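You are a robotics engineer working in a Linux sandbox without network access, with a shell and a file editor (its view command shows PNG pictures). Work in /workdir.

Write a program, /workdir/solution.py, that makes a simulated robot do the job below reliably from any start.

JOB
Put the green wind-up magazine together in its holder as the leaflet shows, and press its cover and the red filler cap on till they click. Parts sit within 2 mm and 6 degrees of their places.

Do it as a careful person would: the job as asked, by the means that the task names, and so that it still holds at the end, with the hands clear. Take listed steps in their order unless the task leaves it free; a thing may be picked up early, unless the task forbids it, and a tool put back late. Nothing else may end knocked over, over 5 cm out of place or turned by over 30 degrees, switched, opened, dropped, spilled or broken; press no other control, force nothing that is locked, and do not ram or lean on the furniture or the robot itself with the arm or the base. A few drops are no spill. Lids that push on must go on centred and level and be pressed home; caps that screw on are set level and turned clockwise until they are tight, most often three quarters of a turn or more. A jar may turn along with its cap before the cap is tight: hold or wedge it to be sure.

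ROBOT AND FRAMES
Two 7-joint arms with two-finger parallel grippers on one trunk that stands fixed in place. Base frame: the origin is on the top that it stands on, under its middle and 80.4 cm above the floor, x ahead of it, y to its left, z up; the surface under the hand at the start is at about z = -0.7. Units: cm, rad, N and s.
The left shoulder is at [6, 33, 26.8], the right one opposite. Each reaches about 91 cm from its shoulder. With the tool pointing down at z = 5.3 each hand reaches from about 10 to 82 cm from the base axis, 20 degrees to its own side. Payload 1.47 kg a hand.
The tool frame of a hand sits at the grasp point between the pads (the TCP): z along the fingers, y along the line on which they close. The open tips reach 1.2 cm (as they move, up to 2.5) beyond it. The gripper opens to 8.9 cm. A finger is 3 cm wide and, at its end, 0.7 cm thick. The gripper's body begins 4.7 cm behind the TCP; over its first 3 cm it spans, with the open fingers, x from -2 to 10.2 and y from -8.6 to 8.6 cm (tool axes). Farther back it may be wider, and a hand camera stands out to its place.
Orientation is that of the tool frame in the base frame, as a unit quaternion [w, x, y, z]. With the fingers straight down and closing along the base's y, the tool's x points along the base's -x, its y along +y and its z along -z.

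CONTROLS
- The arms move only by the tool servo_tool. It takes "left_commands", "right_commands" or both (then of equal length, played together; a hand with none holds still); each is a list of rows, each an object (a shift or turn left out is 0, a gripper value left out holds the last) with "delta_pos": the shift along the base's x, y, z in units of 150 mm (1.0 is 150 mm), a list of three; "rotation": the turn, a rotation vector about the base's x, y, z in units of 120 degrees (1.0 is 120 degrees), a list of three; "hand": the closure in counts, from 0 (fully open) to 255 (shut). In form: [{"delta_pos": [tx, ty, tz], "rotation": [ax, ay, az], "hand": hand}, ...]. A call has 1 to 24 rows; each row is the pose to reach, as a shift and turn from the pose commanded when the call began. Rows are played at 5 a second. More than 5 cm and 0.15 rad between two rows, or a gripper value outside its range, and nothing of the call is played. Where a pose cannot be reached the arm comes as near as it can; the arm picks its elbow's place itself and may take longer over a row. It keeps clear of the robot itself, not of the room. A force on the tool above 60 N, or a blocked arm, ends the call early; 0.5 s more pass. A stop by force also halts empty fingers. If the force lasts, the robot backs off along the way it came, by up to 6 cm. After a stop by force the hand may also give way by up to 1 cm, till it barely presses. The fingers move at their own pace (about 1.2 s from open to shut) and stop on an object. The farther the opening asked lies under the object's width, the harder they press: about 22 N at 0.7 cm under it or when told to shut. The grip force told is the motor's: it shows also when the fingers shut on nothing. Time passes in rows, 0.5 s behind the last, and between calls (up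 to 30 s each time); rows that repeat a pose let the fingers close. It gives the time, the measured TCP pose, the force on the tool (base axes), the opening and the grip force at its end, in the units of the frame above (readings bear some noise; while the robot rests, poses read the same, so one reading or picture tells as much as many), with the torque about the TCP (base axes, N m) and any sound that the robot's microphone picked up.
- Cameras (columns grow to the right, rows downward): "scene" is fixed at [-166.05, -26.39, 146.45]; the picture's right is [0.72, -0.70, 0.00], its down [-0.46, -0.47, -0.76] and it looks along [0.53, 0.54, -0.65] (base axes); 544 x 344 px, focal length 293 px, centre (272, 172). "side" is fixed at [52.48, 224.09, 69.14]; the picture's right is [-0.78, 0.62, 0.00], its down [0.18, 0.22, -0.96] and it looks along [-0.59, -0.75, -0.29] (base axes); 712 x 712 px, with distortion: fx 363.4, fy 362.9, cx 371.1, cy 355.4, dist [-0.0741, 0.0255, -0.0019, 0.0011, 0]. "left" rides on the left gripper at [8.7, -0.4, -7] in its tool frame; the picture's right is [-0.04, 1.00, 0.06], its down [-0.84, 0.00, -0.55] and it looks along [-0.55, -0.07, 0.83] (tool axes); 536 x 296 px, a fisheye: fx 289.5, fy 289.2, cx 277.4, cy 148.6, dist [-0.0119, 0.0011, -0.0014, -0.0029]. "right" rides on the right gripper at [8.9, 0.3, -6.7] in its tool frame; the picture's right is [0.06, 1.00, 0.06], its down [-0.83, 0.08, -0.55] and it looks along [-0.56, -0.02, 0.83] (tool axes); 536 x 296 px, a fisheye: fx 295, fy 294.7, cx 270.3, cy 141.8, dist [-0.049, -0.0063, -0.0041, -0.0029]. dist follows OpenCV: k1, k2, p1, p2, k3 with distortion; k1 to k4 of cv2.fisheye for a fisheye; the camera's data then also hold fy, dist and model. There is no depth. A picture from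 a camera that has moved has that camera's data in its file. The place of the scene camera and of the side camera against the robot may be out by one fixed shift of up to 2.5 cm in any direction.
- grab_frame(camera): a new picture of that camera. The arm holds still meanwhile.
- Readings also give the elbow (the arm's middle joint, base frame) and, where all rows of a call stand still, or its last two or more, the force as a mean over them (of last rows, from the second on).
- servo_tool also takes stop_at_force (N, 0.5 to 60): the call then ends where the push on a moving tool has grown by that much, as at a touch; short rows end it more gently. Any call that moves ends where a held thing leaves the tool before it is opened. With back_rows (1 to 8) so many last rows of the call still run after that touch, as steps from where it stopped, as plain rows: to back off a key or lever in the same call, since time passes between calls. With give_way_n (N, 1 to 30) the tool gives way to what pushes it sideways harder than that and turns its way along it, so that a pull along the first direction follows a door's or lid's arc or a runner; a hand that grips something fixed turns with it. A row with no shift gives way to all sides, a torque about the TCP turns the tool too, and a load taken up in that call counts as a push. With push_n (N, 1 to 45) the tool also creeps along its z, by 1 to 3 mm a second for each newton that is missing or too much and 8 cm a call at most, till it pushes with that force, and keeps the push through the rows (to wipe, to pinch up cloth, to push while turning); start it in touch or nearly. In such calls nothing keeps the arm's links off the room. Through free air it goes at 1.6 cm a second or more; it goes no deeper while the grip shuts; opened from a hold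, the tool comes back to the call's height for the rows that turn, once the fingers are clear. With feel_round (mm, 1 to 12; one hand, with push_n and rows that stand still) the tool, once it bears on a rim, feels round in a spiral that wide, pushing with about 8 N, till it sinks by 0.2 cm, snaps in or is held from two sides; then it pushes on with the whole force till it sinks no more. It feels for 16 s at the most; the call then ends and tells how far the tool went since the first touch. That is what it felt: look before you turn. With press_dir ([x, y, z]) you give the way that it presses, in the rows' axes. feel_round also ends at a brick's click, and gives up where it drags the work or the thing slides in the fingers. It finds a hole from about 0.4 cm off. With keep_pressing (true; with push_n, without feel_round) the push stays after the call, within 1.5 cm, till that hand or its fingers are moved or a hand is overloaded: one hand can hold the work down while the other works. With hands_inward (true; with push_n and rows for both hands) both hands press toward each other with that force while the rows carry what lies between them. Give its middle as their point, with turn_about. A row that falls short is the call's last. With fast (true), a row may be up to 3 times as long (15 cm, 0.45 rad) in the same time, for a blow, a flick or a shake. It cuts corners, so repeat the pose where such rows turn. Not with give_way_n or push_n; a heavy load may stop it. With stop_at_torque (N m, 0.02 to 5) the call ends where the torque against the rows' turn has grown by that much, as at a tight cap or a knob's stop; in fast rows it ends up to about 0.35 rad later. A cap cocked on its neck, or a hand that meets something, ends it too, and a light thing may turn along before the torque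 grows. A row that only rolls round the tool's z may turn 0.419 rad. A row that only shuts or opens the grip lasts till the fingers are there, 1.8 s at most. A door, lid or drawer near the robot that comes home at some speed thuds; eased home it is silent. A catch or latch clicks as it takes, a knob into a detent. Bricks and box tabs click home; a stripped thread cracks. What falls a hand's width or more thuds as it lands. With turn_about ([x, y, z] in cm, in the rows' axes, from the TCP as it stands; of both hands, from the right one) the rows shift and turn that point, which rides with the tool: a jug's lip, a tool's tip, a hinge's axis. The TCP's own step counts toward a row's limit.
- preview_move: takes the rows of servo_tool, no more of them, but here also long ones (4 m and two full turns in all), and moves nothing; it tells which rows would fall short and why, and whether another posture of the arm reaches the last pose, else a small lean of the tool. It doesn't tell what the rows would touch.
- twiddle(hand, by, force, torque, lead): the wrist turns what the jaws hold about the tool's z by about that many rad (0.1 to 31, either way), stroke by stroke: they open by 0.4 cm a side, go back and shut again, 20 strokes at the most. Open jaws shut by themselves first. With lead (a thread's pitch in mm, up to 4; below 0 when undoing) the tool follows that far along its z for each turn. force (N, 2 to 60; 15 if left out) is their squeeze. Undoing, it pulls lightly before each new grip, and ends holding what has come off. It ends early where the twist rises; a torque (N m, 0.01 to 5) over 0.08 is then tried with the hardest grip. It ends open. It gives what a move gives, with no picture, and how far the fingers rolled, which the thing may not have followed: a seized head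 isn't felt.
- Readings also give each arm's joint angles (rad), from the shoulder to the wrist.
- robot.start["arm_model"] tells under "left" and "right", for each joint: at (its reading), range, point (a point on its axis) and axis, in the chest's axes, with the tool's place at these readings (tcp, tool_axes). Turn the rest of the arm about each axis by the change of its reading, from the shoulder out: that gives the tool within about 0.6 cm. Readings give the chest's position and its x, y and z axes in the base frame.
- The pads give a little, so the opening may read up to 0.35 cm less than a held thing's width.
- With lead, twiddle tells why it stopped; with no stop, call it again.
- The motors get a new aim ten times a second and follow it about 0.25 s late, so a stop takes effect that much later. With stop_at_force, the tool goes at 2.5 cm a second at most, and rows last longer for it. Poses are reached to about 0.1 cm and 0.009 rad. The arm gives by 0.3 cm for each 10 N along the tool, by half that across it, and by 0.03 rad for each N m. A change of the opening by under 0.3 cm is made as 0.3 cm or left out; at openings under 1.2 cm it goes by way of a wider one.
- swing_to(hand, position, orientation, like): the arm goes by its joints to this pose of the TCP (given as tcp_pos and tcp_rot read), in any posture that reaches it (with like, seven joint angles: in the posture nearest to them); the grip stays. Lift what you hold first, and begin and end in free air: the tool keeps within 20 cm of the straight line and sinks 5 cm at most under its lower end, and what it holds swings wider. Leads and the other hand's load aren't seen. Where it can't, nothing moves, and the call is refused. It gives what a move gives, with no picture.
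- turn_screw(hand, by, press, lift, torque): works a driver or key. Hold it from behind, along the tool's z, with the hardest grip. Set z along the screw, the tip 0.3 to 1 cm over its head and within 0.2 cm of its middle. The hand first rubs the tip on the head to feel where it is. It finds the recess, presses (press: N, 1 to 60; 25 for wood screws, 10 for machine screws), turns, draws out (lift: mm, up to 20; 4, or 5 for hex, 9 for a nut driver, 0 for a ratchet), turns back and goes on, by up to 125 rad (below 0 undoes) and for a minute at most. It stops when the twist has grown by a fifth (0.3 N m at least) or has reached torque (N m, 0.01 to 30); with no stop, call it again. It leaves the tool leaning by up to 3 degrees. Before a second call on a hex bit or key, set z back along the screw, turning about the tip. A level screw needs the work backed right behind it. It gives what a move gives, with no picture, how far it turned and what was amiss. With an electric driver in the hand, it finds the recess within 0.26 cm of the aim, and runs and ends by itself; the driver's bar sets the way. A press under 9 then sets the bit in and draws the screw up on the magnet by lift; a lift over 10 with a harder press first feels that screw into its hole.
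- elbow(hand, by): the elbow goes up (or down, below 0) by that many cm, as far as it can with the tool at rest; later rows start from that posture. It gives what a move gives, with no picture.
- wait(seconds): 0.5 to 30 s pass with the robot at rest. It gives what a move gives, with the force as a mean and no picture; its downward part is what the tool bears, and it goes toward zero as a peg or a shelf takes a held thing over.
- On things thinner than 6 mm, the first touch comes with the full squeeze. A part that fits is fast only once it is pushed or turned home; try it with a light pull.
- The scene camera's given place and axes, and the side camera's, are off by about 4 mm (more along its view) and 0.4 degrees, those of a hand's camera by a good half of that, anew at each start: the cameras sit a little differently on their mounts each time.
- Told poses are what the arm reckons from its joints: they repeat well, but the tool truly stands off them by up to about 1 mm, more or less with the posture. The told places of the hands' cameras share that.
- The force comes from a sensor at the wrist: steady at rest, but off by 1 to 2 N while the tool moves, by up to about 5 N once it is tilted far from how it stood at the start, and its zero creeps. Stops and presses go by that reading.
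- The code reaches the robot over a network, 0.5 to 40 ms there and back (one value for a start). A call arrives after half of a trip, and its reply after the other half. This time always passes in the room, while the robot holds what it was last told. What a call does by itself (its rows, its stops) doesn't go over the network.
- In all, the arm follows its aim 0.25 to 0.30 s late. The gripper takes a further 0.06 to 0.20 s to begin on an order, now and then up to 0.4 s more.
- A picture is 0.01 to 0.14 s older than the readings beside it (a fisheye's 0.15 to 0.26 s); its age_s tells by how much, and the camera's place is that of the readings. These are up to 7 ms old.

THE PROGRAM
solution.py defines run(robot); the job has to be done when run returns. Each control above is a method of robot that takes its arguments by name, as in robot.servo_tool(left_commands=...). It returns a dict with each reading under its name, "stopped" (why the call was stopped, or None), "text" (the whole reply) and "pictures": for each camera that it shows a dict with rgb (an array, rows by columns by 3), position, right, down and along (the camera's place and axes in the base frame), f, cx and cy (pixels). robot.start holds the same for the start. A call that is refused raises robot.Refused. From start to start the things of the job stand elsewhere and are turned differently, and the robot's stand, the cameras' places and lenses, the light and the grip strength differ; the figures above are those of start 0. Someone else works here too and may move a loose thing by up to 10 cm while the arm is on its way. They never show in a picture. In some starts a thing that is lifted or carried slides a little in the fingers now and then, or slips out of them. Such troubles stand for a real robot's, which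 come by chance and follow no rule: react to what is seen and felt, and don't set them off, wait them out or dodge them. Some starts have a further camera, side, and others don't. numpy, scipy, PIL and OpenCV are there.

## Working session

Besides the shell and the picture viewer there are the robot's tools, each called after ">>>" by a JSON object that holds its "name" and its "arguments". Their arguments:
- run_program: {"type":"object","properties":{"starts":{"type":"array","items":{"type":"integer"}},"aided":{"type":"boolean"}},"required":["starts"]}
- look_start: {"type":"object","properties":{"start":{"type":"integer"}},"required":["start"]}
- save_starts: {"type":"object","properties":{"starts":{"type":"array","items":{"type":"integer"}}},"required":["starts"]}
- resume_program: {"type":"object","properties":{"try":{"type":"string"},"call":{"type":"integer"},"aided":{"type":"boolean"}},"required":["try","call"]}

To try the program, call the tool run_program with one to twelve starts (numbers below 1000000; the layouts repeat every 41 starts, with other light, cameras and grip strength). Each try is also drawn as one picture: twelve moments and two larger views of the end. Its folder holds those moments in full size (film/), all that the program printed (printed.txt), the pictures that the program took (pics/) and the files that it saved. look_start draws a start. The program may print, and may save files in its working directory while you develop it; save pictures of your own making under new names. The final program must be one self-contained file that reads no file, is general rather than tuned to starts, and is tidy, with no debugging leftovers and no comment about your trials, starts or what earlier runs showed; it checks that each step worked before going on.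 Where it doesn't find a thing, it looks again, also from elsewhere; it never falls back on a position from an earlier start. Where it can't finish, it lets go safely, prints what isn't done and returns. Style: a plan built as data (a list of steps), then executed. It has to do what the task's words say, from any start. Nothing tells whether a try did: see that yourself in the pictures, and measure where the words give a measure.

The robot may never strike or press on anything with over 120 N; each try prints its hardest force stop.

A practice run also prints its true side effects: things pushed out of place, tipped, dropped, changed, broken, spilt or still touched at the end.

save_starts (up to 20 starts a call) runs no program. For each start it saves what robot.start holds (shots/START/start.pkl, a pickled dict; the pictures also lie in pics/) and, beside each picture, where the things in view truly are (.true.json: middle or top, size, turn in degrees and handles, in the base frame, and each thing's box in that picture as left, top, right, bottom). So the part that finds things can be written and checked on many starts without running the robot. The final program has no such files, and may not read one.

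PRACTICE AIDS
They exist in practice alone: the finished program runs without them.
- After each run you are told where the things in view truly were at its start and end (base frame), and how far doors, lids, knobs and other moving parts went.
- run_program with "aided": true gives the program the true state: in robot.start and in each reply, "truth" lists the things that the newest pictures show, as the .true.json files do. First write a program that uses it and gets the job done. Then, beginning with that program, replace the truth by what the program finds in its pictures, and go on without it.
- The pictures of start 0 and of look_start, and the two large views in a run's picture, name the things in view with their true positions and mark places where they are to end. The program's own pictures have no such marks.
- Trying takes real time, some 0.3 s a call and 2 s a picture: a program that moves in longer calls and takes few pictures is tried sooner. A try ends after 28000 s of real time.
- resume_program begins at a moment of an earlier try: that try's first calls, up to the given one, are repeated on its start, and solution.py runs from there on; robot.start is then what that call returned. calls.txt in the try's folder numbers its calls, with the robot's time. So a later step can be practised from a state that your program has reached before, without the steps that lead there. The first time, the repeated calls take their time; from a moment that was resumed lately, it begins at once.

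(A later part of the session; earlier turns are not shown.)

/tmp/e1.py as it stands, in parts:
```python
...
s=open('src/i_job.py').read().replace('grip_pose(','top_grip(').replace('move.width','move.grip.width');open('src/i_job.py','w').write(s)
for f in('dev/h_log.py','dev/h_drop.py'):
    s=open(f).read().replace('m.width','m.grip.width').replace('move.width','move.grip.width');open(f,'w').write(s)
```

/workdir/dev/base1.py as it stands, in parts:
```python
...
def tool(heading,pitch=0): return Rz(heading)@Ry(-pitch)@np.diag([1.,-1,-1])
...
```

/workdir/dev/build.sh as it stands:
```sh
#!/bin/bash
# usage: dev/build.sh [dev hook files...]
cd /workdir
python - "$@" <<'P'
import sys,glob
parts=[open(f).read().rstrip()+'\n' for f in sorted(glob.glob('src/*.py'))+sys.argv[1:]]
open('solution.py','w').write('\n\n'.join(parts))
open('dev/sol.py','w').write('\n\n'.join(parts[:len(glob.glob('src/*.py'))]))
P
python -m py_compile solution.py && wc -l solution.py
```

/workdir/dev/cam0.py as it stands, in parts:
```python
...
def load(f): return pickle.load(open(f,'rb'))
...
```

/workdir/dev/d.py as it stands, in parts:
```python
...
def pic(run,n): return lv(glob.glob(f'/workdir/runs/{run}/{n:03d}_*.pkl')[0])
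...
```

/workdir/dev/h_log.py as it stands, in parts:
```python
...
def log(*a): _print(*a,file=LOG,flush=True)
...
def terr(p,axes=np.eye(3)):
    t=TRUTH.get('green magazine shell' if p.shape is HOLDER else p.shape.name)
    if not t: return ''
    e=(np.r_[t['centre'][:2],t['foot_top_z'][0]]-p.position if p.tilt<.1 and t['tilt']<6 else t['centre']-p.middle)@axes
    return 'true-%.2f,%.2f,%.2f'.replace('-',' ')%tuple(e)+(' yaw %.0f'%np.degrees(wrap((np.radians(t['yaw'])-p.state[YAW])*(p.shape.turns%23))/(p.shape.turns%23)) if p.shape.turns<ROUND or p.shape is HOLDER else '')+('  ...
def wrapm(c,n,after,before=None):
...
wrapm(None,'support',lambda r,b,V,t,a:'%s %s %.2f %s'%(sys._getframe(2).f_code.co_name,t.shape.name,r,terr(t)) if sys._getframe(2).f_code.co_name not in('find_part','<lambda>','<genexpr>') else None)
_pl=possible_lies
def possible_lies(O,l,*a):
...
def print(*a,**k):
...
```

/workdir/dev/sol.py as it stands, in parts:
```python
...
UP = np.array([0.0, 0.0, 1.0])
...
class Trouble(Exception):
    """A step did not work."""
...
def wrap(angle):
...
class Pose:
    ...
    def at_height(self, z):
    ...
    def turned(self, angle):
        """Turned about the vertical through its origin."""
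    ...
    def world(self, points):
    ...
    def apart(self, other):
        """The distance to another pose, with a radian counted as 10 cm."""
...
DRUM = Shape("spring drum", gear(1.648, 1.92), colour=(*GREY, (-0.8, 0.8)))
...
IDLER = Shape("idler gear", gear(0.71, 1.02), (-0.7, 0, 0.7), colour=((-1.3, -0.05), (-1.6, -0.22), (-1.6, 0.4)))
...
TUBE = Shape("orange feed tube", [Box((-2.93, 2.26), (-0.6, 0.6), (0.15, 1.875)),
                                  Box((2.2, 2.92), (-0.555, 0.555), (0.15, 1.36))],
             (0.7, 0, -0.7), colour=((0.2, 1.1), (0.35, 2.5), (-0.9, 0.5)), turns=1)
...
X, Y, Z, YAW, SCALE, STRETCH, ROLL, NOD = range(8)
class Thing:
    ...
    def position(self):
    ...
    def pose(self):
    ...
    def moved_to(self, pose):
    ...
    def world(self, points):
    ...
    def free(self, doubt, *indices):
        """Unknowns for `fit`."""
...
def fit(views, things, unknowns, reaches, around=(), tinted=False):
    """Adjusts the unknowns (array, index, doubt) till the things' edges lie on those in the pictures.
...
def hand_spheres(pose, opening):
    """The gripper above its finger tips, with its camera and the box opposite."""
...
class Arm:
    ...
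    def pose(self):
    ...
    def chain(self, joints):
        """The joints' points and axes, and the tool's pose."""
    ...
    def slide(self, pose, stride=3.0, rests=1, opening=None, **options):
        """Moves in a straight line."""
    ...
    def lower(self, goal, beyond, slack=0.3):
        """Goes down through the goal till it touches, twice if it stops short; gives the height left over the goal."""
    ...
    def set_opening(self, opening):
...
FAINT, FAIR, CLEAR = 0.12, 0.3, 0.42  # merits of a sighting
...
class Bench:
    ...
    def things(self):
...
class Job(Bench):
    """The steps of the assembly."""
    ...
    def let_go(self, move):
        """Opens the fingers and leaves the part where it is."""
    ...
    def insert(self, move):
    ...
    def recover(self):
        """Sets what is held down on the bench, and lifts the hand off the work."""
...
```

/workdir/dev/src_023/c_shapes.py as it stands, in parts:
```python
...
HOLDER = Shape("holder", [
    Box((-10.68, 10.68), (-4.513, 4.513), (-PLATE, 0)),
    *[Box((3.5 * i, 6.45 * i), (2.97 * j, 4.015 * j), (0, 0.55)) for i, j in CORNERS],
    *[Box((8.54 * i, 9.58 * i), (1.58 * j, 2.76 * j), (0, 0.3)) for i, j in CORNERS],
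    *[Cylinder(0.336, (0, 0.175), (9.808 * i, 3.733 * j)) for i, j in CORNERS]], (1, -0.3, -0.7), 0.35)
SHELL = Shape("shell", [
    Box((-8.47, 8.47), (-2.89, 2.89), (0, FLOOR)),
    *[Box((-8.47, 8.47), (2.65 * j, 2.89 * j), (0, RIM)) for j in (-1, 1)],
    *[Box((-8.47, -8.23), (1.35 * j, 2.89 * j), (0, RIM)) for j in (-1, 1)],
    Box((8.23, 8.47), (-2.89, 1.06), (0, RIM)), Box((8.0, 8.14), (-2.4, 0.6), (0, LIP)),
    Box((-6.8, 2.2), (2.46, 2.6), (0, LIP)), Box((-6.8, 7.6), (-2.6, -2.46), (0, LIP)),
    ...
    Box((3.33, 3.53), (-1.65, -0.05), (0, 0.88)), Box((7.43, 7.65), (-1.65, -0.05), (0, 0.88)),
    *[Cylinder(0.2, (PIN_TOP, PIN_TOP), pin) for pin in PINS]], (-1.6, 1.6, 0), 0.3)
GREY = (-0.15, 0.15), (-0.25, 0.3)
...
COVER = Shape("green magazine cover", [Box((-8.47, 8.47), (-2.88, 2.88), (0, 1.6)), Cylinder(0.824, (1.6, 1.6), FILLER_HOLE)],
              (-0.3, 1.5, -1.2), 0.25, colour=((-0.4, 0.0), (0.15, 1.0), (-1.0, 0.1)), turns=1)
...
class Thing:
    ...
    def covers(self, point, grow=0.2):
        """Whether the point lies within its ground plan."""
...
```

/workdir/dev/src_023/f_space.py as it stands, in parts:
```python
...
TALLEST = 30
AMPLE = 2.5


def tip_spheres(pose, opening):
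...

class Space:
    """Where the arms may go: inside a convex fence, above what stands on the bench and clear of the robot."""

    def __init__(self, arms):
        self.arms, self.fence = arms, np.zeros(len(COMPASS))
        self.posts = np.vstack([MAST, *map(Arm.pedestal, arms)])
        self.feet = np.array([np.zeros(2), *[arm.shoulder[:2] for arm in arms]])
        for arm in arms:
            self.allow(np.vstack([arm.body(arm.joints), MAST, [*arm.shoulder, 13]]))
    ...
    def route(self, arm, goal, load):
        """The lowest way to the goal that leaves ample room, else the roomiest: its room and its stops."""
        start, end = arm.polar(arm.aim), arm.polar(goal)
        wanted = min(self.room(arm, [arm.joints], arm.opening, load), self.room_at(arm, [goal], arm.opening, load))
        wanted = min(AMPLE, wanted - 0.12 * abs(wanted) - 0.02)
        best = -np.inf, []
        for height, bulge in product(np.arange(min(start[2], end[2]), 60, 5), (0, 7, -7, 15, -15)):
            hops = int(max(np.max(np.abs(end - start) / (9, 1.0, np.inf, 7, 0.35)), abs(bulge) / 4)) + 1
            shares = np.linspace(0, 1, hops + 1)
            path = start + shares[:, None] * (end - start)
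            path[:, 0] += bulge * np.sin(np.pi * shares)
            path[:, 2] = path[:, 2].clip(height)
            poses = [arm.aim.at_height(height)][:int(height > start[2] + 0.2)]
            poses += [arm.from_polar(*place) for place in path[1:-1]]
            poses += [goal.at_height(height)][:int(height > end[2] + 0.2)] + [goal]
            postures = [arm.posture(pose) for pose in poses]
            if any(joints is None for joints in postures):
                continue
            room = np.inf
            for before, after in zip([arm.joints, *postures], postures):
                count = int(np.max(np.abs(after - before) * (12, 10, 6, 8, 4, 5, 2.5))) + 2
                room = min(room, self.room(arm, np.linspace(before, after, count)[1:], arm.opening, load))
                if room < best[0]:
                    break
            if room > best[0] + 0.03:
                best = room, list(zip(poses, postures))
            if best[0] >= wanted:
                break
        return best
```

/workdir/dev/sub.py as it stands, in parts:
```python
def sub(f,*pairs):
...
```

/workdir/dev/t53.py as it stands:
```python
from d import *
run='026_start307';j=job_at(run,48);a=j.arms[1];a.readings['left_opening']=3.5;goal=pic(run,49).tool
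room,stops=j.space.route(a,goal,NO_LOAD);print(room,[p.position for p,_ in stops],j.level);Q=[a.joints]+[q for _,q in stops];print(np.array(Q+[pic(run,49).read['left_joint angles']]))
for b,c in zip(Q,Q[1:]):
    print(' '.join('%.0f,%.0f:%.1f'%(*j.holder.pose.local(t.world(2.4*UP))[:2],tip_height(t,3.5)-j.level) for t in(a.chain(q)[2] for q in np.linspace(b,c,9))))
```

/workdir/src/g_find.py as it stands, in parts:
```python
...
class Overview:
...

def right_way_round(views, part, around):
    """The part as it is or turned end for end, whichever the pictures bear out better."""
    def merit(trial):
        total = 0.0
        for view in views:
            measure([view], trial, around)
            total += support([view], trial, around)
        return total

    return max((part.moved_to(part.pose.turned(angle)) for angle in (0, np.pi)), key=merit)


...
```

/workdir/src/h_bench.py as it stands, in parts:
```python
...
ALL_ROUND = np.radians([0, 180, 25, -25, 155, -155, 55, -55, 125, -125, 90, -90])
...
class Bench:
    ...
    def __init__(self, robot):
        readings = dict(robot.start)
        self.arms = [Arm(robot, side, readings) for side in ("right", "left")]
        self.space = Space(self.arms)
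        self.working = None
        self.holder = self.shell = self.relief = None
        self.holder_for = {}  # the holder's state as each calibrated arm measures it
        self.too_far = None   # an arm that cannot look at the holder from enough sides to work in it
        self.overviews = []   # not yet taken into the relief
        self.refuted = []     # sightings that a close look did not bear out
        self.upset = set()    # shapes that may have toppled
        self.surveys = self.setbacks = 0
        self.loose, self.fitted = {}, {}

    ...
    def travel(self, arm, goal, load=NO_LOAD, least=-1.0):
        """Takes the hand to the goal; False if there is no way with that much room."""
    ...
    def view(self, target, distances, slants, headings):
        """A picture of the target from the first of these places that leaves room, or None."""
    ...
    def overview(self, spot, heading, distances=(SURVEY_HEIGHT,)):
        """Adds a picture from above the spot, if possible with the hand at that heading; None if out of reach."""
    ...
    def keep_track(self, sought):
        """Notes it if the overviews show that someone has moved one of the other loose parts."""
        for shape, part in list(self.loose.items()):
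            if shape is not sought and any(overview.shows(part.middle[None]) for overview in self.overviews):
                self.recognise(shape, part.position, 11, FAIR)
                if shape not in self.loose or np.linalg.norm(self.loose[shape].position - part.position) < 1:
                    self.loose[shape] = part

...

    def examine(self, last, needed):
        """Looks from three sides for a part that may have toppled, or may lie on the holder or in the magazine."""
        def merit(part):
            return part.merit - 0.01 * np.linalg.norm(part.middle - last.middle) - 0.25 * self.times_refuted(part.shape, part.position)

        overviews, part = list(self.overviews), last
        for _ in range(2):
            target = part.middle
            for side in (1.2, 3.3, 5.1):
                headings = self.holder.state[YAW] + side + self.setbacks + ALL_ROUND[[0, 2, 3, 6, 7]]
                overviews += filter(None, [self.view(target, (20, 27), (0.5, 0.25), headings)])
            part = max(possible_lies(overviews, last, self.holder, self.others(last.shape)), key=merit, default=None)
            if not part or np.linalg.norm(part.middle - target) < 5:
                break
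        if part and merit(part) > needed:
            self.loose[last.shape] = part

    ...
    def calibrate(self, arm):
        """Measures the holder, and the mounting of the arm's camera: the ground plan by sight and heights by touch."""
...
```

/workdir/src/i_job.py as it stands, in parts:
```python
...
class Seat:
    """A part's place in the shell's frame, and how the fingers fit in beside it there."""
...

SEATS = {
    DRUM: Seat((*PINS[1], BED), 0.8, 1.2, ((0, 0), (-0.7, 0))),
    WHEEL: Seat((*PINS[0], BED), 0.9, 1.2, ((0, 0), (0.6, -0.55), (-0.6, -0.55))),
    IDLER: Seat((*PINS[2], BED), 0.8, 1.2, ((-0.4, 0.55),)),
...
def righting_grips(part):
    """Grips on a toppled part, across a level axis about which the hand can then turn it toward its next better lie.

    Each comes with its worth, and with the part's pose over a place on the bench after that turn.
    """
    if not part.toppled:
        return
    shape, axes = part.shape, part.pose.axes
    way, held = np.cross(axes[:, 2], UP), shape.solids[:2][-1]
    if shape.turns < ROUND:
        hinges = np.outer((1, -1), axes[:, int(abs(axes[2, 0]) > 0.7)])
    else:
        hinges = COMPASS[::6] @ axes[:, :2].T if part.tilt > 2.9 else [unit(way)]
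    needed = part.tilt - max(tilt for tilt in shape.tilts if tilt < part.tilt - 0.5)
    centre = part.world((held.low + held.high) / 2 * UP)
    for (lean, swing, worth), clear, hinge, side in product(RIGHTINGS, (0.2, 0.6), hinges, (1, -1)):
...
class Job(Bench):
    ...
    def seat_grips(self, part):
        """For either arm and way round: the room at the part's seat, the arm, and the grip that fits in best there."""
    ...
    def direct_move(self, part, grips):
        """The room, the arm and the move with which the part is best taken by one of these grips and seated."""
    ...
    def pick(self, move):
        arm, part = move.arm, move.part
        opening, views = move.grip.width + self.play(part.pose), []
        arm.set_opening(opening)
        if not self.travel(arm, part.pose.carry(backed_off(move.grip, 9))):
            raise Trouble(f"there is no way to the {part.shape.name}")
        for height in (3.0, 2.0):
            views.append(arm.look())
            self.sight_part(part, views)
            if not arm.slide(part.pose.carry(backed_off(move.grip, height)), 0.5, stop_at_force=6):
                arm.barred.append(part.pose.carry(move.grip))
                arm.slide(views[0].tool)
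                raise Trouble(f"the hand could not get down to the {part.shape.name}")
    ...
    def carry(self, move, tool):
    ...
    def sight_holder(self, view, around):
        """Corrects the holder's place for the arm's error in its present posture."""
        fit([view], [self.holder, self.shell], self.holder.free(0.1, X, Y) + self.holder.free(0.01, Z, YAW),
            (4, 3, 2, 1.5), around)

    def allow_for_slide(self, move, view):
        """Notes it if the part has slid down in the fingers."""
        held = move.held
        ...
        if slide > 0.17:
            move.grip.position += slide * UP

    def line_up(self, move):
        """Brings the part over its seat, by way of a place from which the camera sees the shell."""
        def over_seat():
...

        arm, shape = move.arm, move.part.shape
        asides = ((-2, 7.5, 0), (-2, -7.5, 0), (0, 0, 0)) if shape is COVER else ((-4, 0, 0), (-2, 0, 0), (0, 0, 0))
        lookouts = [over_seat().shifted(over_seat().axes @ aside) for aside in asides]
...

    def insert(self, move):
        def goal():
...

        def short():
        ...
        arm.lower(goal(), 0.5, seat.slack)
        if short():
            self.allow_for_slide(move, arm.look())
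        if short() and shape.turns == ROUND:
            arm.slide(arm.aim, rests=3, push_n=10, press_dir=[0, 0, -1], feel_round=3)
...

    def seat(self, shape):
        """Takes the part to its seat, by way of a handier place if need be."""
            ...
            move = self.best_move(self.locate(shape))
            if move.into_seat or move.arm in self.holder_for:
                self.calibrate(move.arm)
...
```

```bash
cd /workdir && cat > /tmp/e7.py <<'E'
import sys;sys.path.insert(0,'dev')
from sub import sub
sub('src/f_space.py',
'AMPLE = 2.5\n','AMPLE = 2.5\nOVER_KIT = 7.5  # a height above the bench that clears the holder and all parts, which the relief leaves out\n',
'class Space:','''def lowest_point(tool, opening, load):
    """The height of the lowest point of the hand and of its load."""
    spheres = np.vstack([hand_spheres(tool, opening), tip_spheres(tool, opening)])
    return np.r_[spheres[:, 2] - spheres[:, 3], tool.world(load)[:, 2]].min()


class Space:''',
'''        best = -np.inf, []
''','''        floor = min(self.corner[2] + OVER_KIT, *[lowest_point(tool, arm.opening, load) for tool in (arm.chain(arm.joints)[2], goal)])
        best = -np.inf, []
''',
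('                count = int(np.max(np.abs(after - before)','                if room < best[0]:'),
'''                way = np.linspace(before, after, int(np.max(np.abs(after - before) * (12, 10, 6, 8, 4, 5, 2.5))) + 2)[1:]
                dip = floor - min(lowest_point(arm.chain(joints)[2], arm.opening, load) for joints in way)
                room = min(room, self.room(arm, way, arm.opening, load), AMPLE - 6 * (dip - 0.35))
''')
sub('src/g_find.py','def right_way_round','''def shell_near(views, last):
    """The shell in the pose near that of `last` which the pictures bear out best, with its merit."""
    trials = [last.moved_to(Pose(last.world(np.array([0, aside, 0.3])), last.pose.axes).turned(angle))
              for aside, angle in product((-2.4, -1.2, 0, 1.2, 2.4), (-0.2, 0, 0.2))]
    for trial in trials:
        fit(views, [trial], trial.free(1, X, Y) + trial.free(0.2, YAW), (20, 14, 10, 7), tinted=True)
    trials.append(last.moved_to(last.pose))
    for trial in trials:
        trial.merit = fit(views, [trial], trial.free(0.3, X, Y, Z) + trial.free(0.1, YAW, ROLL, NOD), (6, 4, 3, 2, 1.5))
    return max(trials, key=lambda trial: trial.merit)


def right_way_round''')
E
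python /tmp/e7.py && dev/build.sh dev/h_log.py; cd dev; OMP_NUM_THREADS=1 python t53.py | grep -v '^ *\['; cat > t54.py <<'E'
"""shell_near on the three slanted views of examine"""
from d import *
import re
from multiprocessing import Pool
def one(c):
    run,n=c;V=[pic(run,k) for k in(n-2,n-1,n)];h=V[-1].things['holder'];t=time.process_time();s=shell_near(V,V[-1].things['shell']);T=V[-1].T['green magazine shell']
    return '%s@%d m%.2f apart %.2f err %s yaw %.0f tilt %.0f/%d %.0fs'%(run[-3:],n,s.merit,s.pose.apart(h.pose),T['centre']-s.world(1.02*UP),np.degrees(wrap(np.radians(T['yaw'])-s.state[YAW])),np.degrees(s.tilt),T['tilt'],time.process_time()-t)
C=[]
for run,k in(('026_start303',4),('023_start202',4),('023_start204',1),('023_start230',1),('025_start290',2),('026_start307',1)):
    L=open(f'/workdir/runs/{run}/log.txt').read().splitlines()
    N=[int(re.search(r'pic (\d+)',L[i-1]).group(1)) for i,l in enumerate(L) if l.startswith('best_lie 5v') and float(l.split(' z ')[1].split()[0])>.7];C+=[(run,n) for n in N[:2*k:2]]
if __name__=='__main__': print('\n'.join(Pool(2).map(one,C)))
E
OMP_NUM_THREADS=1 OPENBLAS_NUM_THREADS=1 python t54.py
```

```text
2019 solution.py
2.731899696904038 [array([22.93, 27.43, 13.89]), array([43.8 , 35.57, 13.89]), array([22.32, 37.49, 13.89]), array([22.32, 37.49,  8.89])] -0.4575132427291233
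6,-9:9.0 6,-9:9.3 6,-9:9.6 6,-9:10.0 6,-9:10.3 6,-9:10.6 6,-9:10.9 6,-9:11.3 6,-9:11.6
6,-9:11.6 8,-7:11.0 9,-4:10.8 10,-1:10.6 9,2:10.4 8,5:10.4 5,8:10.6 2,11:10.9 -3,12:11.5
-3,12:11.5 -5,10:9.4 -6,6:7.9 -6,3:7.0 -6,-0:6.5 -5,-3:6.6 -4,-6:7.5 -3,-9:9.1 -1,-11:11.6
-1,-11:11.6 -1,-10:10.9 -1,-10:10.3 -1,-10:9.7 -1,-10:9.1 -1,-10:8.4 -1,-10:7.8 -1,-10:7.2 -1,-11:6.6
303@47 m0.52 apart 0.20 err [-0.01  0.06  0.05] yaw 0 tilt 1/0 2s
303@72 m0.58 apart 3.07 err [-0.05  0.02  0.06] yaw 0 tilt 7/7 2s
303@98 m0.59 apart 3.53 err [0.03 0.   0.03] yaw 0 tilt 7/7 2s
303@121 m0.55 apart 3.56 err [ 0.01 -0.04  0.09] yaw 1 tilt 6/7 2s
202@38 m0.58 apart 0.13 err [-0.02  0.01 -0.01] yaw 0 tilt 0/0 2s
204@51 m0.53 apart 0.10 err [-0.08 -0.03 -0.03] yaw -0 tilt 0/0 2s
230@61 m0.51 apart 0.32 err [-0.01  0.03 -0.01] yaw 0 tilt 1/0 2s
290@100 m0.50 apart 0.10 err [-0.07 -0.07  0.09] yaw 0 tilt 0/0 2s
290@124 m0.48 apart 0.15 err [ 0.07 -0.12  0.08] yaw 0 tilt 1/0 2s
307@80 m0.16 apart 1.93 err [-5.89 -1.47 -0.15] yaw 2 tilt 3/175 2s
```

```bash
cd /workdir && cat > /tmp/e8.py <<'E'
import sys;sys.path.insert(0,'dev')
from sub import sub
sub('src/h_bench.py',
'# shapes that may have toppled','# shapes that may have toppled or been lifted out of place',
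'if shape is not sought and any(','if shape not in (sought, SHELL) and any(',
'''    def examine(self, last, needed):
        """Looks from three sides for a part that may''','''    def look_round(self, target):
        """Close pictures of the target from three sides."""
        sides = self.holder.state[YAW] + self.setbacks + np.array([1.2, 3.3, 5.1])
        return list(filter(None, (self.view(target, (20, 27), (0.5, 0.25), side + ALL_ROUND[[0, 2, 3, 6, 7]]) for side in sides)))

    def locate_shell(self):
        last = self.loose.get(SHELL, self.shell)
        shell = shell_near([overview.view for overview in self.look_round(last.position)], last)
        if shell.merit < FAIR:
            raise Trouble("the shell was not found")
        return shell

    def examine(self, last, needed):
        """Looks closely for a part that may''',
('            for side in (1.2, 3.3, 5.1):\n                headings','            part = max(possible_lies'),
'''            overviews += self.look_round(target)
''')
sub('src/i_job.py',
'SEATS = {\n','SEATS = {\n    SHELL: Seat((0, 0, 0), -0.05, 0.17),\n',
'''        if not part.toppled:
            self.upset.discard(part.shape)
''','''        if not part.toppled and part.shape is not SHELL:
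            self.upset.discard(part.shape)
''',
'''        arm.set_opening(opening)
        if not self.travel(arm, part.pose.carry(backed_off''','''        if self.holder.covers(part.middle, 1):
            self.upset.add(SHELL)
        arm.set_opening(opening)
        if not self.travel(arm, part.pose.carry(backed_off''',
('        fit([view], [self.holder, self.shell], self.holder.free(0.1','    def allow_for_slide'),
'''        things = [self.holder] if SHELL in self.loose else [self.holder, self.shell]
        fit([view], things, self.holder.free(0.1, X, Y) + self.holder.free(0.01, Z, YAW), (4, 3, 2, 1.5), around)

''',
'(0, 0, 0)) if shape is COVER else','(0, 0, 0)) if shape in (SHELL, COVER) else',
'''        if short():
            raise Trouble(f"the {shape.name} did not go in")''','''        if short():
            self.upset.add(SHELL)
            raise Trouble(f"the {shape.name} did not go in")''',
'''    def seat(self, shape):''','''    def settle_shell(self):
        """Makes sure that the shell lies in the holder, and sets it back if it has come out along with a part."""
        for _ in range(4):
            shell = self.locate_shell()
            if shell.pose.apart(self.holder.pose) < 0.5:
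                self.loose.pop(SHELL, None)
                self.upset.remove(SHELL)
                return
            room, arm, move = self.direct_move(shell, self.seat_grips(shell))
            if room < -1:
                break
            self.calibrate(arm)
            self.pick(move)
            self.line_up(move)
            self.insert(move)
        raise Trouble("the shell does not lie in the holder")

    def seat(self, shape):''',
'''            if move.into_seat or move.arm in self.holder_for:''','''            if move.into_seat and SHELL in self.upset and COVER not in self.fitted:
                self.settle_shell()
            if move.into_seat or move.arm in self.holder_for:''')
sub('dev/h_log.py',"'green magazine shell' if p.shape is HOLDER else","'green magazine shell' if p.shape in(HOLDER,SHELL) else","or p.shape is HOLDER else","or p.shape in(HOLDER,SHELL) else",
"_pl=possible_lies","wrapm(Job,'locate_shell',lambda r,b,s:'m%.2f apart %.2f %s'%(r.merit,r.pose.apart(s.holder.pose),terr(r)))\n_pl=possible_lies")
sub('src/c_shapes.py','(-1.6, 1.6, 0), 0.3)','(-1.6, 1.6, 0), 0.3, turns=1)')
E
python /tmp/e8.py && dev/build.sh dev/h_log.py; grep -n "turns" src/*.py | grep -v "^src/c_" | cut -c1-120 | head -20; sed -i 's/support check|/support check|locate_shell|/' dev/dg; dev/dg 026_start309 "===== lay the" 22; grep -A12 "===== press the cover" runs/026_start309/log.txt | grep push_n | cut -c1-170; grep RESULT runs/026_start309/log.txt | tr '\n' ' '
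```

```text
2053 solution.py
src/d_fit.py:159:    unknowns = part.free(1, X, Y) + part.free(0.03, Z) + part.free(0.2, YAW) * (part.shape.turns < ROUN
src/g_find.py:100:        solids = shape.solids[:2] if shape.turns == ROUND else [body]
src/g_find.py:101:        yaws = [0.0] if shape.turns == ROUND else np.arange(0, np.pi, 1.5 * cell / body.high[0])
src/g_find.py:163:    count = 1 if shape.turns == ROUND and not tilt % np.pi else int(10 + 7 * max(solid.high[0] for sol
src/g_find.py:180:    unknowns = part.free(0.3, X, Y) + part.free(0.2, YAW) * (part.shape.turns < ROUND or 0.1 < part.ti
src/g_find.py:207:    tilts = np.pi / 6 * (np.arange(-1, 2) if shape is COVER else np.arange(12 if shape.turns == 1 else
src/h_bench.py:237:        if shape.turns == 1 and not self.perched(self.loose[shape].pose):
src/i_job.py:28:# Leans of the hand that takes a toppled part, the turns that it can make from there, and the most room 
src/i_job.py:85:    flat = 0.03 if shape.turns == ROUND else min(1.5, width_across(part, tool_axes(heading + np.pi / 2))
src/i_job.py:89:    if shape.turns == ROUND:
src/i_job.py:99:    headings = {ROUND: 24, 2: 4, 1: 2 if part.shape is COVER else 4}[part.shape.turns]
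src/i_job.py:118:    if shape.turns < ROUND:
src/i_job.py:209:        goal, turns = SEATS[part.shape].goal(part.size), part.shape.turns
src/i_job.py:210:        alike = [part.moved_to(part.pose.turned(2 * np.pi * step / turns)) for step in range(turns)]
src/i_job.py:380:        if short() and shape.turns == ROUND:
===== lay the cover on #390|@072 mv right T 2.6 p0.00 |@074 pick -0.01|@076 insert 0.32|@077 insert 0.04|touch 0.04|@078 chk 0.70 0.01,0.00,-0.18 yaw 0 TILT 1|===== press the cover till it clicks #431|touch 0.23|touch 0.24|touch 0.24|touch 0.24|! did not click.|@083 bl 5v 0.67 d0 tilt 1 z 1.9 -0.04,0.05,-0.14 yaw 0 TILT 1|mv right F 4.4 p0.02 |@085 pick -0.04|#479 SLIP|! is not in the fingers.|@090 bl 5v 0.37 d2 tilt 0 z 0.0 0.02,-0.11,1.58 yaw -1 TILT 10|@091 mv right T 2.9 p0.00 |@093 pick 0.03|@095 insert 1.10|
  #436 t702.7 servo r [27.27, 3.36, 5.5] F [-8.4, -11.9, 44.2] w 0.0 22.2 {'push_n': 45, 'press_dir': [0, 0, -1]} 
  #439 t708.0 servo r [27.07, 2.92, 5.52] F [-8.3, -11.5, 44.0] w 0.0 22.5 {'push_n': 45, 'press_dir': [0, 0, -1]} 
RESULT true 0.00,-0.01,-0.02 RESULT true 0.00,0.01,-0.01 RESULT true 0.03,0.09,-0.02 RESULT true -0.03,0.03,-0.02 RESULT true -0.09,0.00,-0.01 yaw 0 RESULT true -0.04,-0.02,-0.01 yaw -1 RESULT true 0.01,0.01,0.07 yaw 0 TILT 1 RESULT true 0.02,-0.11,-0.03 yaw 0 RESULT true -0.07,0.02,0.15 RESULT true -0.17,0.02,0.05 
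```

```bash
cd /workdir && python - <<'E'
import glob,re,numpy as np,collections
C=collections.Counter();F=[];H=[]
for f in sorted(glob.glob('runs/02[0456]_*/log.txt')):
    s=open(f).read()
    for what in('cover','filler'):
        m=re.search(r'===== press the %s.*?(?======|END)'%what,s,re.S)
        if not m: continue
        P=[l for l in m.group(0).splitlines() if "'push_n': 45" in l];k=[i for i,l in enumerate(P) if 'snap' in l or 'click' in l];C[what,k[0] if k else None]+=1
        f3=eval(re.search(r'F (\[.*?\])',P[0]).group(1))
        if what=='cover': F.append((np.hypot(*f3[:2]),f3[2]));t=re.findall(r'lower touch (\S+)',m.group(0));H.append((float(t[0]),float(t[1])))
print(C);print(np.percentile(F,[0,25,50,75,100],axis=0).T.round(1));print(np.percentile(H,[0,25,50,75,100],axis=0).T.round(2))
E
sed -n '/===== press the cover/,/did not click/p' runs/026_start309/log.txt | grep "^  #" | cut -c3-100 | head -12; grep -B12 "lower insert 0.04" runs/026_start309/log.txt | grep "lower insert" | tail -2
```

```text
Counter({('filler', 0): 41, ('cover', 0): 40, ('cover', None): 3, ('filler', None): 2, ('cover', 3): 1})
[[14.  17.7 19.6 21.5 27.8]
 [43.3 44.8 45.  45.8 47.9]]
[[0.07 0.16 0.17 0.19 0.23]
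 [0.02 0.04 0.06 0.07 0.24]]
#432 t692.4 swing r [27.09, 2.98, 8.39] F [0.2, 0.2, 0.3] w 8.88 0.1  
#433 t693.3 servo r [27.11, 3.03, 7.64] F [0.2, 0.2, -0.1] w 8.88 0.1  
#434 t695.7 servo r [27.11, 3.04, 7.64] F [0.0, 0.3, 0.0] w 0.0 22.7  
#435 t699.5 servo r [27.1, 3.02, 5.66] F [0.2, -0.1, 1.6] w 0.0 22.0 {'stop_at_force': 3.5} {'stop
#436 t702.7 servo r [27.27, 3.36, 5.5] F [-8.4, -11.9, 44.2] w 0.0 22.2 {'push_n': 45, 'press_dir'
#437 t703.7 servo r [26.91, 2.66, 5.66] F [0.5, 1.4, 2.4] w 0.0 22.0  
#438 t704.8 servo r [26.92, 2.66, 5.67] F [0.2, 0.6, 1.5] w 0.0 21.7 {'stop_at_force': 3.5} {'stop
#439 t708.0 servo r [27.07, 2.92, 5.52] F [-8.3, -11.5, 44.0] w 0.0 22.5 {'push_n': 45, 'press_dir
#440 t709.0 servo r [26.92, 2.71, 5.67] F [0.4, 1.3, 2.9] w 0.0 22.0  
#441 t710.0 servo r [26.92, 2.71, 5.67] F [-0.1, 0.6, 1.3] w 0.0 22.4 {'stop_at_force': 3.5} {'sto
#442 t713.2 servo r [27.06, 2.96, 5.5] F [-8.6, -12.4, 45.6] w 0.0 22.0 {'push_n': 45, 'press_dir'
#443 t714.2 servo r [26.93, 2.7, 5.66] F [0.4, 0.3, 3.1] w 0.0 22.5  
lower insert 0.40 xy [0.021 0.021] (0.0s)
lower insert 0.04 xy [-0.065  0.006] (0.0s)
```

```bash
cd /workdir && cat > dev/h_shell.py <<'E'
_co=carry_out;RNG=[]
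def carry_out(job,step,robot):
    if step.action is Job.seat and step.arguments[0] in(DRUM,IDLER,TUBE,COVER):
        if not RNG: RNG.append(np.random.default_rng(int(abs(job.holder.state[:3].sum())*1e4)))
        R=RNG[0];sh=job.shell.moved_to(job.shell.pose);room,arm,move=job.direct_move(sh,job.seat_grips(sh))
        try:
            job.calibrate(arm);job.pick(move);d=R.uniform(-1,1,3)*(1.2,1.8,.18)*R.choice([.3,1,1]);log('DROP shell',d,'room %.1f'%room)
            tool=Pose(job.holder.pose.world(np.r_[d[:2],.75]),job.holder.pose.axes).turned(d[2]).carry(move.grip)
            arm.slide(tool.at_height(arm.aim.position[2]),1);arm.lower(tool,0);job.let_go(move);job.loose.pop(SHELL)
        except Trouble as e: log('PRINT hook:',e);job.recover()
    return _co(job,step,robot)
E
dev/build.sh dev/h_log.py dev/h_shell.py
```

```text
2066 solution.py
```

>>> {"name": "run_program", "arguments": {"starts": [319,320,321,322], "aided": true}}

```text
start 319: the program ran to its end; ended at 1962 s after 1232 calls; force stops 0; side effects: wm shell is out of what held it; picture: runs/027_start319/film.png
truly, at the start (base frame, cm): winding wheel middle [7.8, 22.3, 0.6], turned 3.0 degrees; spring drum middle [41.5, 26.1, 0.6], turned 117.0 degrees; idler gear middle [20.4, -8.0, 0.6], turned -39.0 degrees; feed gear middle [17.1, 9.7, 0.6], turned 43.0 degrees; orange feed tube middle [35.8, -22.0, 0.6], turned -7.0 degrees; ballast weight middle [40.6, -9.6, 0.6], turned 62.0 degrees; green magazine cover middle [45.5, 7.1, 0.5], turned -101.0 degrees; red filler cap middle [13.7, 18.2, 0.5], turned 123.0 degrees; yellow pellet bottle middle [25.9, 25.8, 7.0], turned 60.0 degrees; magazine leaflet middle [65.0, 5.2, 14.1], turned -88.0 degrees; green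 magazine shell middle [28.6, 3.4, 1.7], turned -89.0 degrees; pen pot middle [51.0, 44.8, 5.0], turned 52.0 degrees; brass thumb nut middle [28.8, -45.3, 5.0], turned -89.0 degrees; loader leaflet middle [65.4, -51.6, 14.1], turned -89.0 degrees; black crank middle [29.3, -53.3, 5.7], turned -89.0 degrees; grey loader cover middle [29.2, -52.0, 3.8], turned -89.0 degrees
truly, at the end (base frame, cm): winding wheel middle [14.5, 11.1, 1.0], turned 125.0 degrees; spring drum middle [14.6, 7.3, 1.0], turned 100.0 degrees; idler gear middle [13.5, 4.5, 1.0], turned -25.0 degrees; feed gear middle [14.7, 2.4, 1.0], turned 44.0 degrees; orange feed tube middle [16.5, -2.3, 1.0], turned -89.0 degrees; ballast weight middle [13.8, -1.9, 1.0], turned 91.0 degrees; green magazine cover middle [45.5, 7.1, 0.5], turned -101.0 degrees; red filler cap middle [13.7, 18.2, 0.5], turned 123.0 degrees
Not done: lay the cover on; press the cover till it clicks;

start 320: the program ran to its end; ended at 1817 s after 1136 calls; force stops 0; side effects: none; picture: runs/027_start320/film.png
truly, at the start (base frame, cm): winding wheel middle [31.0, 1.3, 0.6], turned 170.0 degrees; spring drum middle [28.5, 31.9, 0.6], turned 63.0 degrees; idler gear middle [35.0, 24.0, 0.6], turned -145.0 degrees; feed gear middle [32.2, -14.7, 0.6], turned -128.0 degrees; orange feed tube middle [32.0, 15.0, 0.6], turned 165.0 degrees; ballast weight middle [10.3, 41.2, 0.6], turned -105.0 degrees; green magazine cover middle [40.6, 10.6, 0.5], turned 99.0 degrees; red filler cap middle [11.6, 5.0, 0.5], turned -172.0 degrees; magazine leaflet middle [58.8, 10.2, 14.9], turned -90.0 degrees; pen pot middle [51.3, 50.9, 4.9], turned 9.0 degrees; green magazine shell middle [22.6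, 10.0, 1.6], turned -90.0 degrees
truly, at the end (base frame, cm): winding wheel middle [22.5, 17.1, 1.8], turned -179.0 degrees; spring drum middle [22.6, 13.5, 1.8], turned 60.0 degrees; idler gear middle [21.5, 10.8, 1.8], turned -147.0 degrees; feed gear middle [22.6, 8.7, 1.8], turned -98.0 degrees; orange feed tube middle [24.4, 4.1, 1.8], turned -89.0 degrees; ballast weight middle [21.8, 4.6, 1.8], turned 90.0 degrees; green magazine cover middle [22.6, 10.0, 2.4], turned -89.0 degrees; red filler cap middle [22.5, 4.9, 3.6], turned 173.0 degrees
The magazine is assembled.

start 321: the program ran to its end; ended at 526 s after 336 calls; force stops 0; side effects: none; picture: runs/027_start321/film.png
truly, at the start (base frame, cm): winding wheel middle [32.7, -12.3, 0.2], turned -96.0 degrees; spring drum middle [25.4, 30.0, 0.2], turned -33.0 degrees; idler gear middle [17.0, 44.0, 0.2], turned -28.0 degrees; feed gear middle [6.2, 11.2, 0.2], turned -83.0 degrees; orange feed tube middle [9.1, 19.3, 0.2], turned 76.0 degrees; ballast weight middle [37.0, 44.8, 0.2], turned -13.0 degrees; green magazine cover middle [39.0, -2.7, 0.1], turned 145.0 degrees; red filler cap middle [12.1, 5.1, 0.1], turned -89.0 degrees; yellow pellet bottle middle [38.4, 59.0, 6.4], turned -176.0 degrees; magazine leaflet middle [58.9, 14.3, 13.9], turned -83.0 degrees; green magazine shell middle [22.5, 12.8, 1.4], turned -84.0 degrees
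truly, at the end (base frame, cm): winding wheel middle [32.7, -12.3, 0.2], turned -96.0 degrees; spring drum middle [30.9, 27.7, 0.2], turned -116.0 degrees; idler gear middle [17.0, 44.0, 0.2], turned -28.0 degrees; feed gear middle [6.2, 11.2, 0.2], turned -83.0 degrees; orange feed tube middle [9.1, 19.3, 0.2], turned 76.0 degrees; ballast weight middle [37.0, 44.8, 0.2], turned -13.0 degrees; green magazine cover middle [39.0, -2.7, 0.1], turned 145.0 degrees; red filler cap middle [12.1, 5.1, 0.1], turned -89.0 degrees
Not done: seat the spring drum; seat the winding wheel; seat

start 322: the program ran to its end; ended at 1303 s after 801 calls; force stops 0; side effects: none; picture: runs/027_start322/film.png
truly, at the start (base frame, cm): winding wheel middle [19.9, 41.3, 0.0], turned 87.0 degrees; spring drum middle [11.1, 47.4, 0.0], turned 84.0 degrees; idler gear middle [25.7, 26.4, 0.0], turned -74.0 degrees; feed gear middle [35.2, 66.4, 0.0], turned 110.0 degrees; orange feed tube middle [20.8, 50.2, 0.0], turned -168.0 degrees; ballast weight middle [34.4, 50.4, 0.0], turned 56.0 degrees; green magazine cover middle [47.8, 33.7, -0.1], turned 75.0 degrees; red filler cap middle [21.3, 26.9, -0.1], turned 81.0 degrees; pen pot middle [44.3, 9.9, 4.2], turned -104.0 degrees; wooden roof middle [17.8, 77.7, 1.2], turned 11.0 degrees; brass thumb nut middle [30.6, -9.0, 4.9], turned -91.0 degrees; loader leaflet middle [69.2, -16.9, 12.4], turned -91.0 degrees; black clamp nut middle [-2.6, 90.3, 0.1], turned -105.0 degrees; black crank middle [30.8, -17.3, 5.6], turned -91.0 degrees; grey loader cover middle [30.9, -16.1, 3.5], turned -91.0 degrees; black clamp nut middle [4.1, 96.5, 0.1], turned -122.0 degrees
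truly, at the end (base frame, cm): winding wheel middle [32.1, 43.9, 1.4], turned -20.0 degrees; spring drum middle [32.0, 40.0, 1.4], turned -37.0 degrees; feed gear middle [31.9, 34.8, 1.4], turned -146.0 degrees; orange feed tube middle [33.7, 29.8, 1.4], turned -91.0 degrees; ballast weight middle [30.9, 30.3, 1.4], turned 89.0 degrees; green magazine cover middle [31.9, 36.2, 2.1], turned -91.0 degrees; red filler cap middle [31.6, 30.6, 3.4], turned 170.0 degrees
The magazine is assembled.
```

```bash
cd /workdir && for s in 319 320 321 322; do echo "== $s"; dev/dg 027_start$s "===== calib" 400 | sed -E 's/@[0-9]+ //g; s/locate_shell/ls/g' | tr '|' '\n' | awk '/^DROP/{f=1;printf "\n"} /^!/{printf "%s|",$0;next} f&&/^(DROP|ls|insert)/{printf "%s|",$0} /^ls.* apart 0\.[0-4]/{f=0}' | cut -c1-260; echo; tail -2 runs/027_start$s/log.txt | cut -c1-100; done
```

```text
== 319

DROP shell [-0.396 -0.839 -0.054] room 3.6|ls m0.56 apart 1.43 -0.11,0.02,-0.15 yaw 0 TILT 2|insert 0.17|insert 0.40|insert 0.21|insert 0.07|ls m0.58 apart 0.15 -0.11,0.01,0.00 yaw 0|! is not in the fingers.|! was not found.|
DROP shell [ 0.973  0.503 -0.104] room 3.3|ls m0.56 apart 2.69 -0.15,-0.04,0.90 yaw 0 TILT 6|insert 0.55|insert 0.50|insert 0.27|insert 0.54|insert 0.49|insert 0.55|insert 0.50|insert 0.51|! the shell did not go in.|ls m0.52 apart 19.94 -0.04,-0.04,-0.04 yaw 1
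DROP shell [ 0.261  0.528 -0.047] room 3.4|ls m0.54 apart 1.90 -0.11,0.03,0.92 yaw 0 TILT 6|insert 0.55|insert 0.54|insert 0.57|insert 0.55|insert 0.19|insert 0.34|insert 0.54|insert 0.63|! the shell did not go in.|ls m0.51 apart 14.07 -0.05,-0.02,-0.04 yaw 0|
DROP shell [-0.807 -0.003 -0.081] room 3.4|ls m0.46 apart 1.45 0.02,0.68,0.02 yaw 0|insert 0.28|insert 0.51|insert 0.46|insert 0.55|insert 0.22|insert 0.48|insert 0.28|insert 0.54|! the shell did not go in.|! was not found.|ls m0.36 apart 14.42 -0.02,0.90,-0.2

PRINT Not done: lay the cover on; press the cover till it clicks; set the filler cap in; press the f
END calls 1232 t 1962.2 cpu 271 MB 253
== 320

DROP shell [ 0.51   0.504 -0.094] room 3.2|ls m0.55 apart 1.79 -0.03,-0.03,-0.09 yaw -0 TILT 2|insert 0.48|insert 0.05|ls m0.54 apart 0.22 -0.00,0.04,0.02 yaw -0|
DROP shell [ 0.97  -1.487 -0.078] room 3.4|ls m0.54 apart 3.06 0.13,0.00,0.88 yaw 0 TILT 6|insert 0.88|insert 0.51|insert 0.50|insert 0.51|insert 0.69|insert 0.84|insert 0.73|insert 0.85|! the shell did not go in.|ls m0.57 apart 30.13 -0.03,0.01,0.08 yaw 0|ins
DROP shell [-0.889 -0.147 -0.06 ] room 3.4|ls m0.49 apart 1.71 -0.01,-0.01,-0.19 yaw 0 TILT 2|insert 0.50|insert 0.49|insert 0.51|insert 0.52|insert 0.53|insert 0.51|insert 0.52|insert 0.48|! the shell did not go in.|ls m0.50 apart 17.21 0.05,0.02,0.04 yaw -0|
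DROP shell [-1.2   -0.248 -0.006] room 3.4|ls m0.45 apart 2.22 0.09,-0.08,-0.38 yaw -1 TILT 5|insert 0.59|insert 0.03|ls m0.48 apart 0.18 0.02,-0.03,0.01 yaw -0|

PRINT The magazine is assembled.
END calls 1136 t 1816.8 cpu 129 MB 253
== 321

DROP shell [ 0.545  1.595 -0.068] room 3.5|ls m0.62 apart 2.69 -0.09,-0.04,-0.12 yaw -1 TILT 3|! the shell is not in the fingers.|ls m0.39 apart 2.85 -0.50,-0.20,0.88 yaw -1 TILT 3|! the shell does not lie in the holder.|ls m0.48 apart 2.87 -0.46,0.07,1.25 yaw

PRINT Not done: seat the spring drum; seat the winding wheel; seat the idler gear; seat the feed gea
END calls 334 t 525.6 cpu 60 MB 242
== 322

DROP shell [ 0.695 -1.093  0.155] room 3.2|ls m0.58 apart 2.86 0.06,-0.06,-0.24 yaw -0 TILT 2|insert 0.01|ls m0.56 apart 0.27 -0.05,-0.04,-0.06 yaw 0|! is not where it was seen.|
DROP shell [-0.829 -1.433  0.137] room 3.3|ls m0.57 apart 3.32 0.08,-0.01,-0.49 yaw 0 TILT 5|insert 0.02|ls m0.57 apart 0.17 0.01,0.00,-0.10 yaw -0|
DROP shell [ 0.351  0.556 -0.146] room 3.2|ls m0.60 apart 2.32 -0.02,-0.00,-0.02 yaw 0|insert 0.01|ls m0.56 apart 0.20 -0.04,0.00,-0.11 yaw -0|
DROP shell [ 0.194 -0.522 -0.028] room 3.2|ls m0.53 apart 1.07 0.00,0.01,-0.20 yaw -1 TILT 3|insert 0.07|ls m0.52 apart 0.16 0.01,-0.01,-0.05 yaw 0|

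PRINT The magazine is assembled.
END calls 799 t 1302.8 cpu 79 MB 257
```

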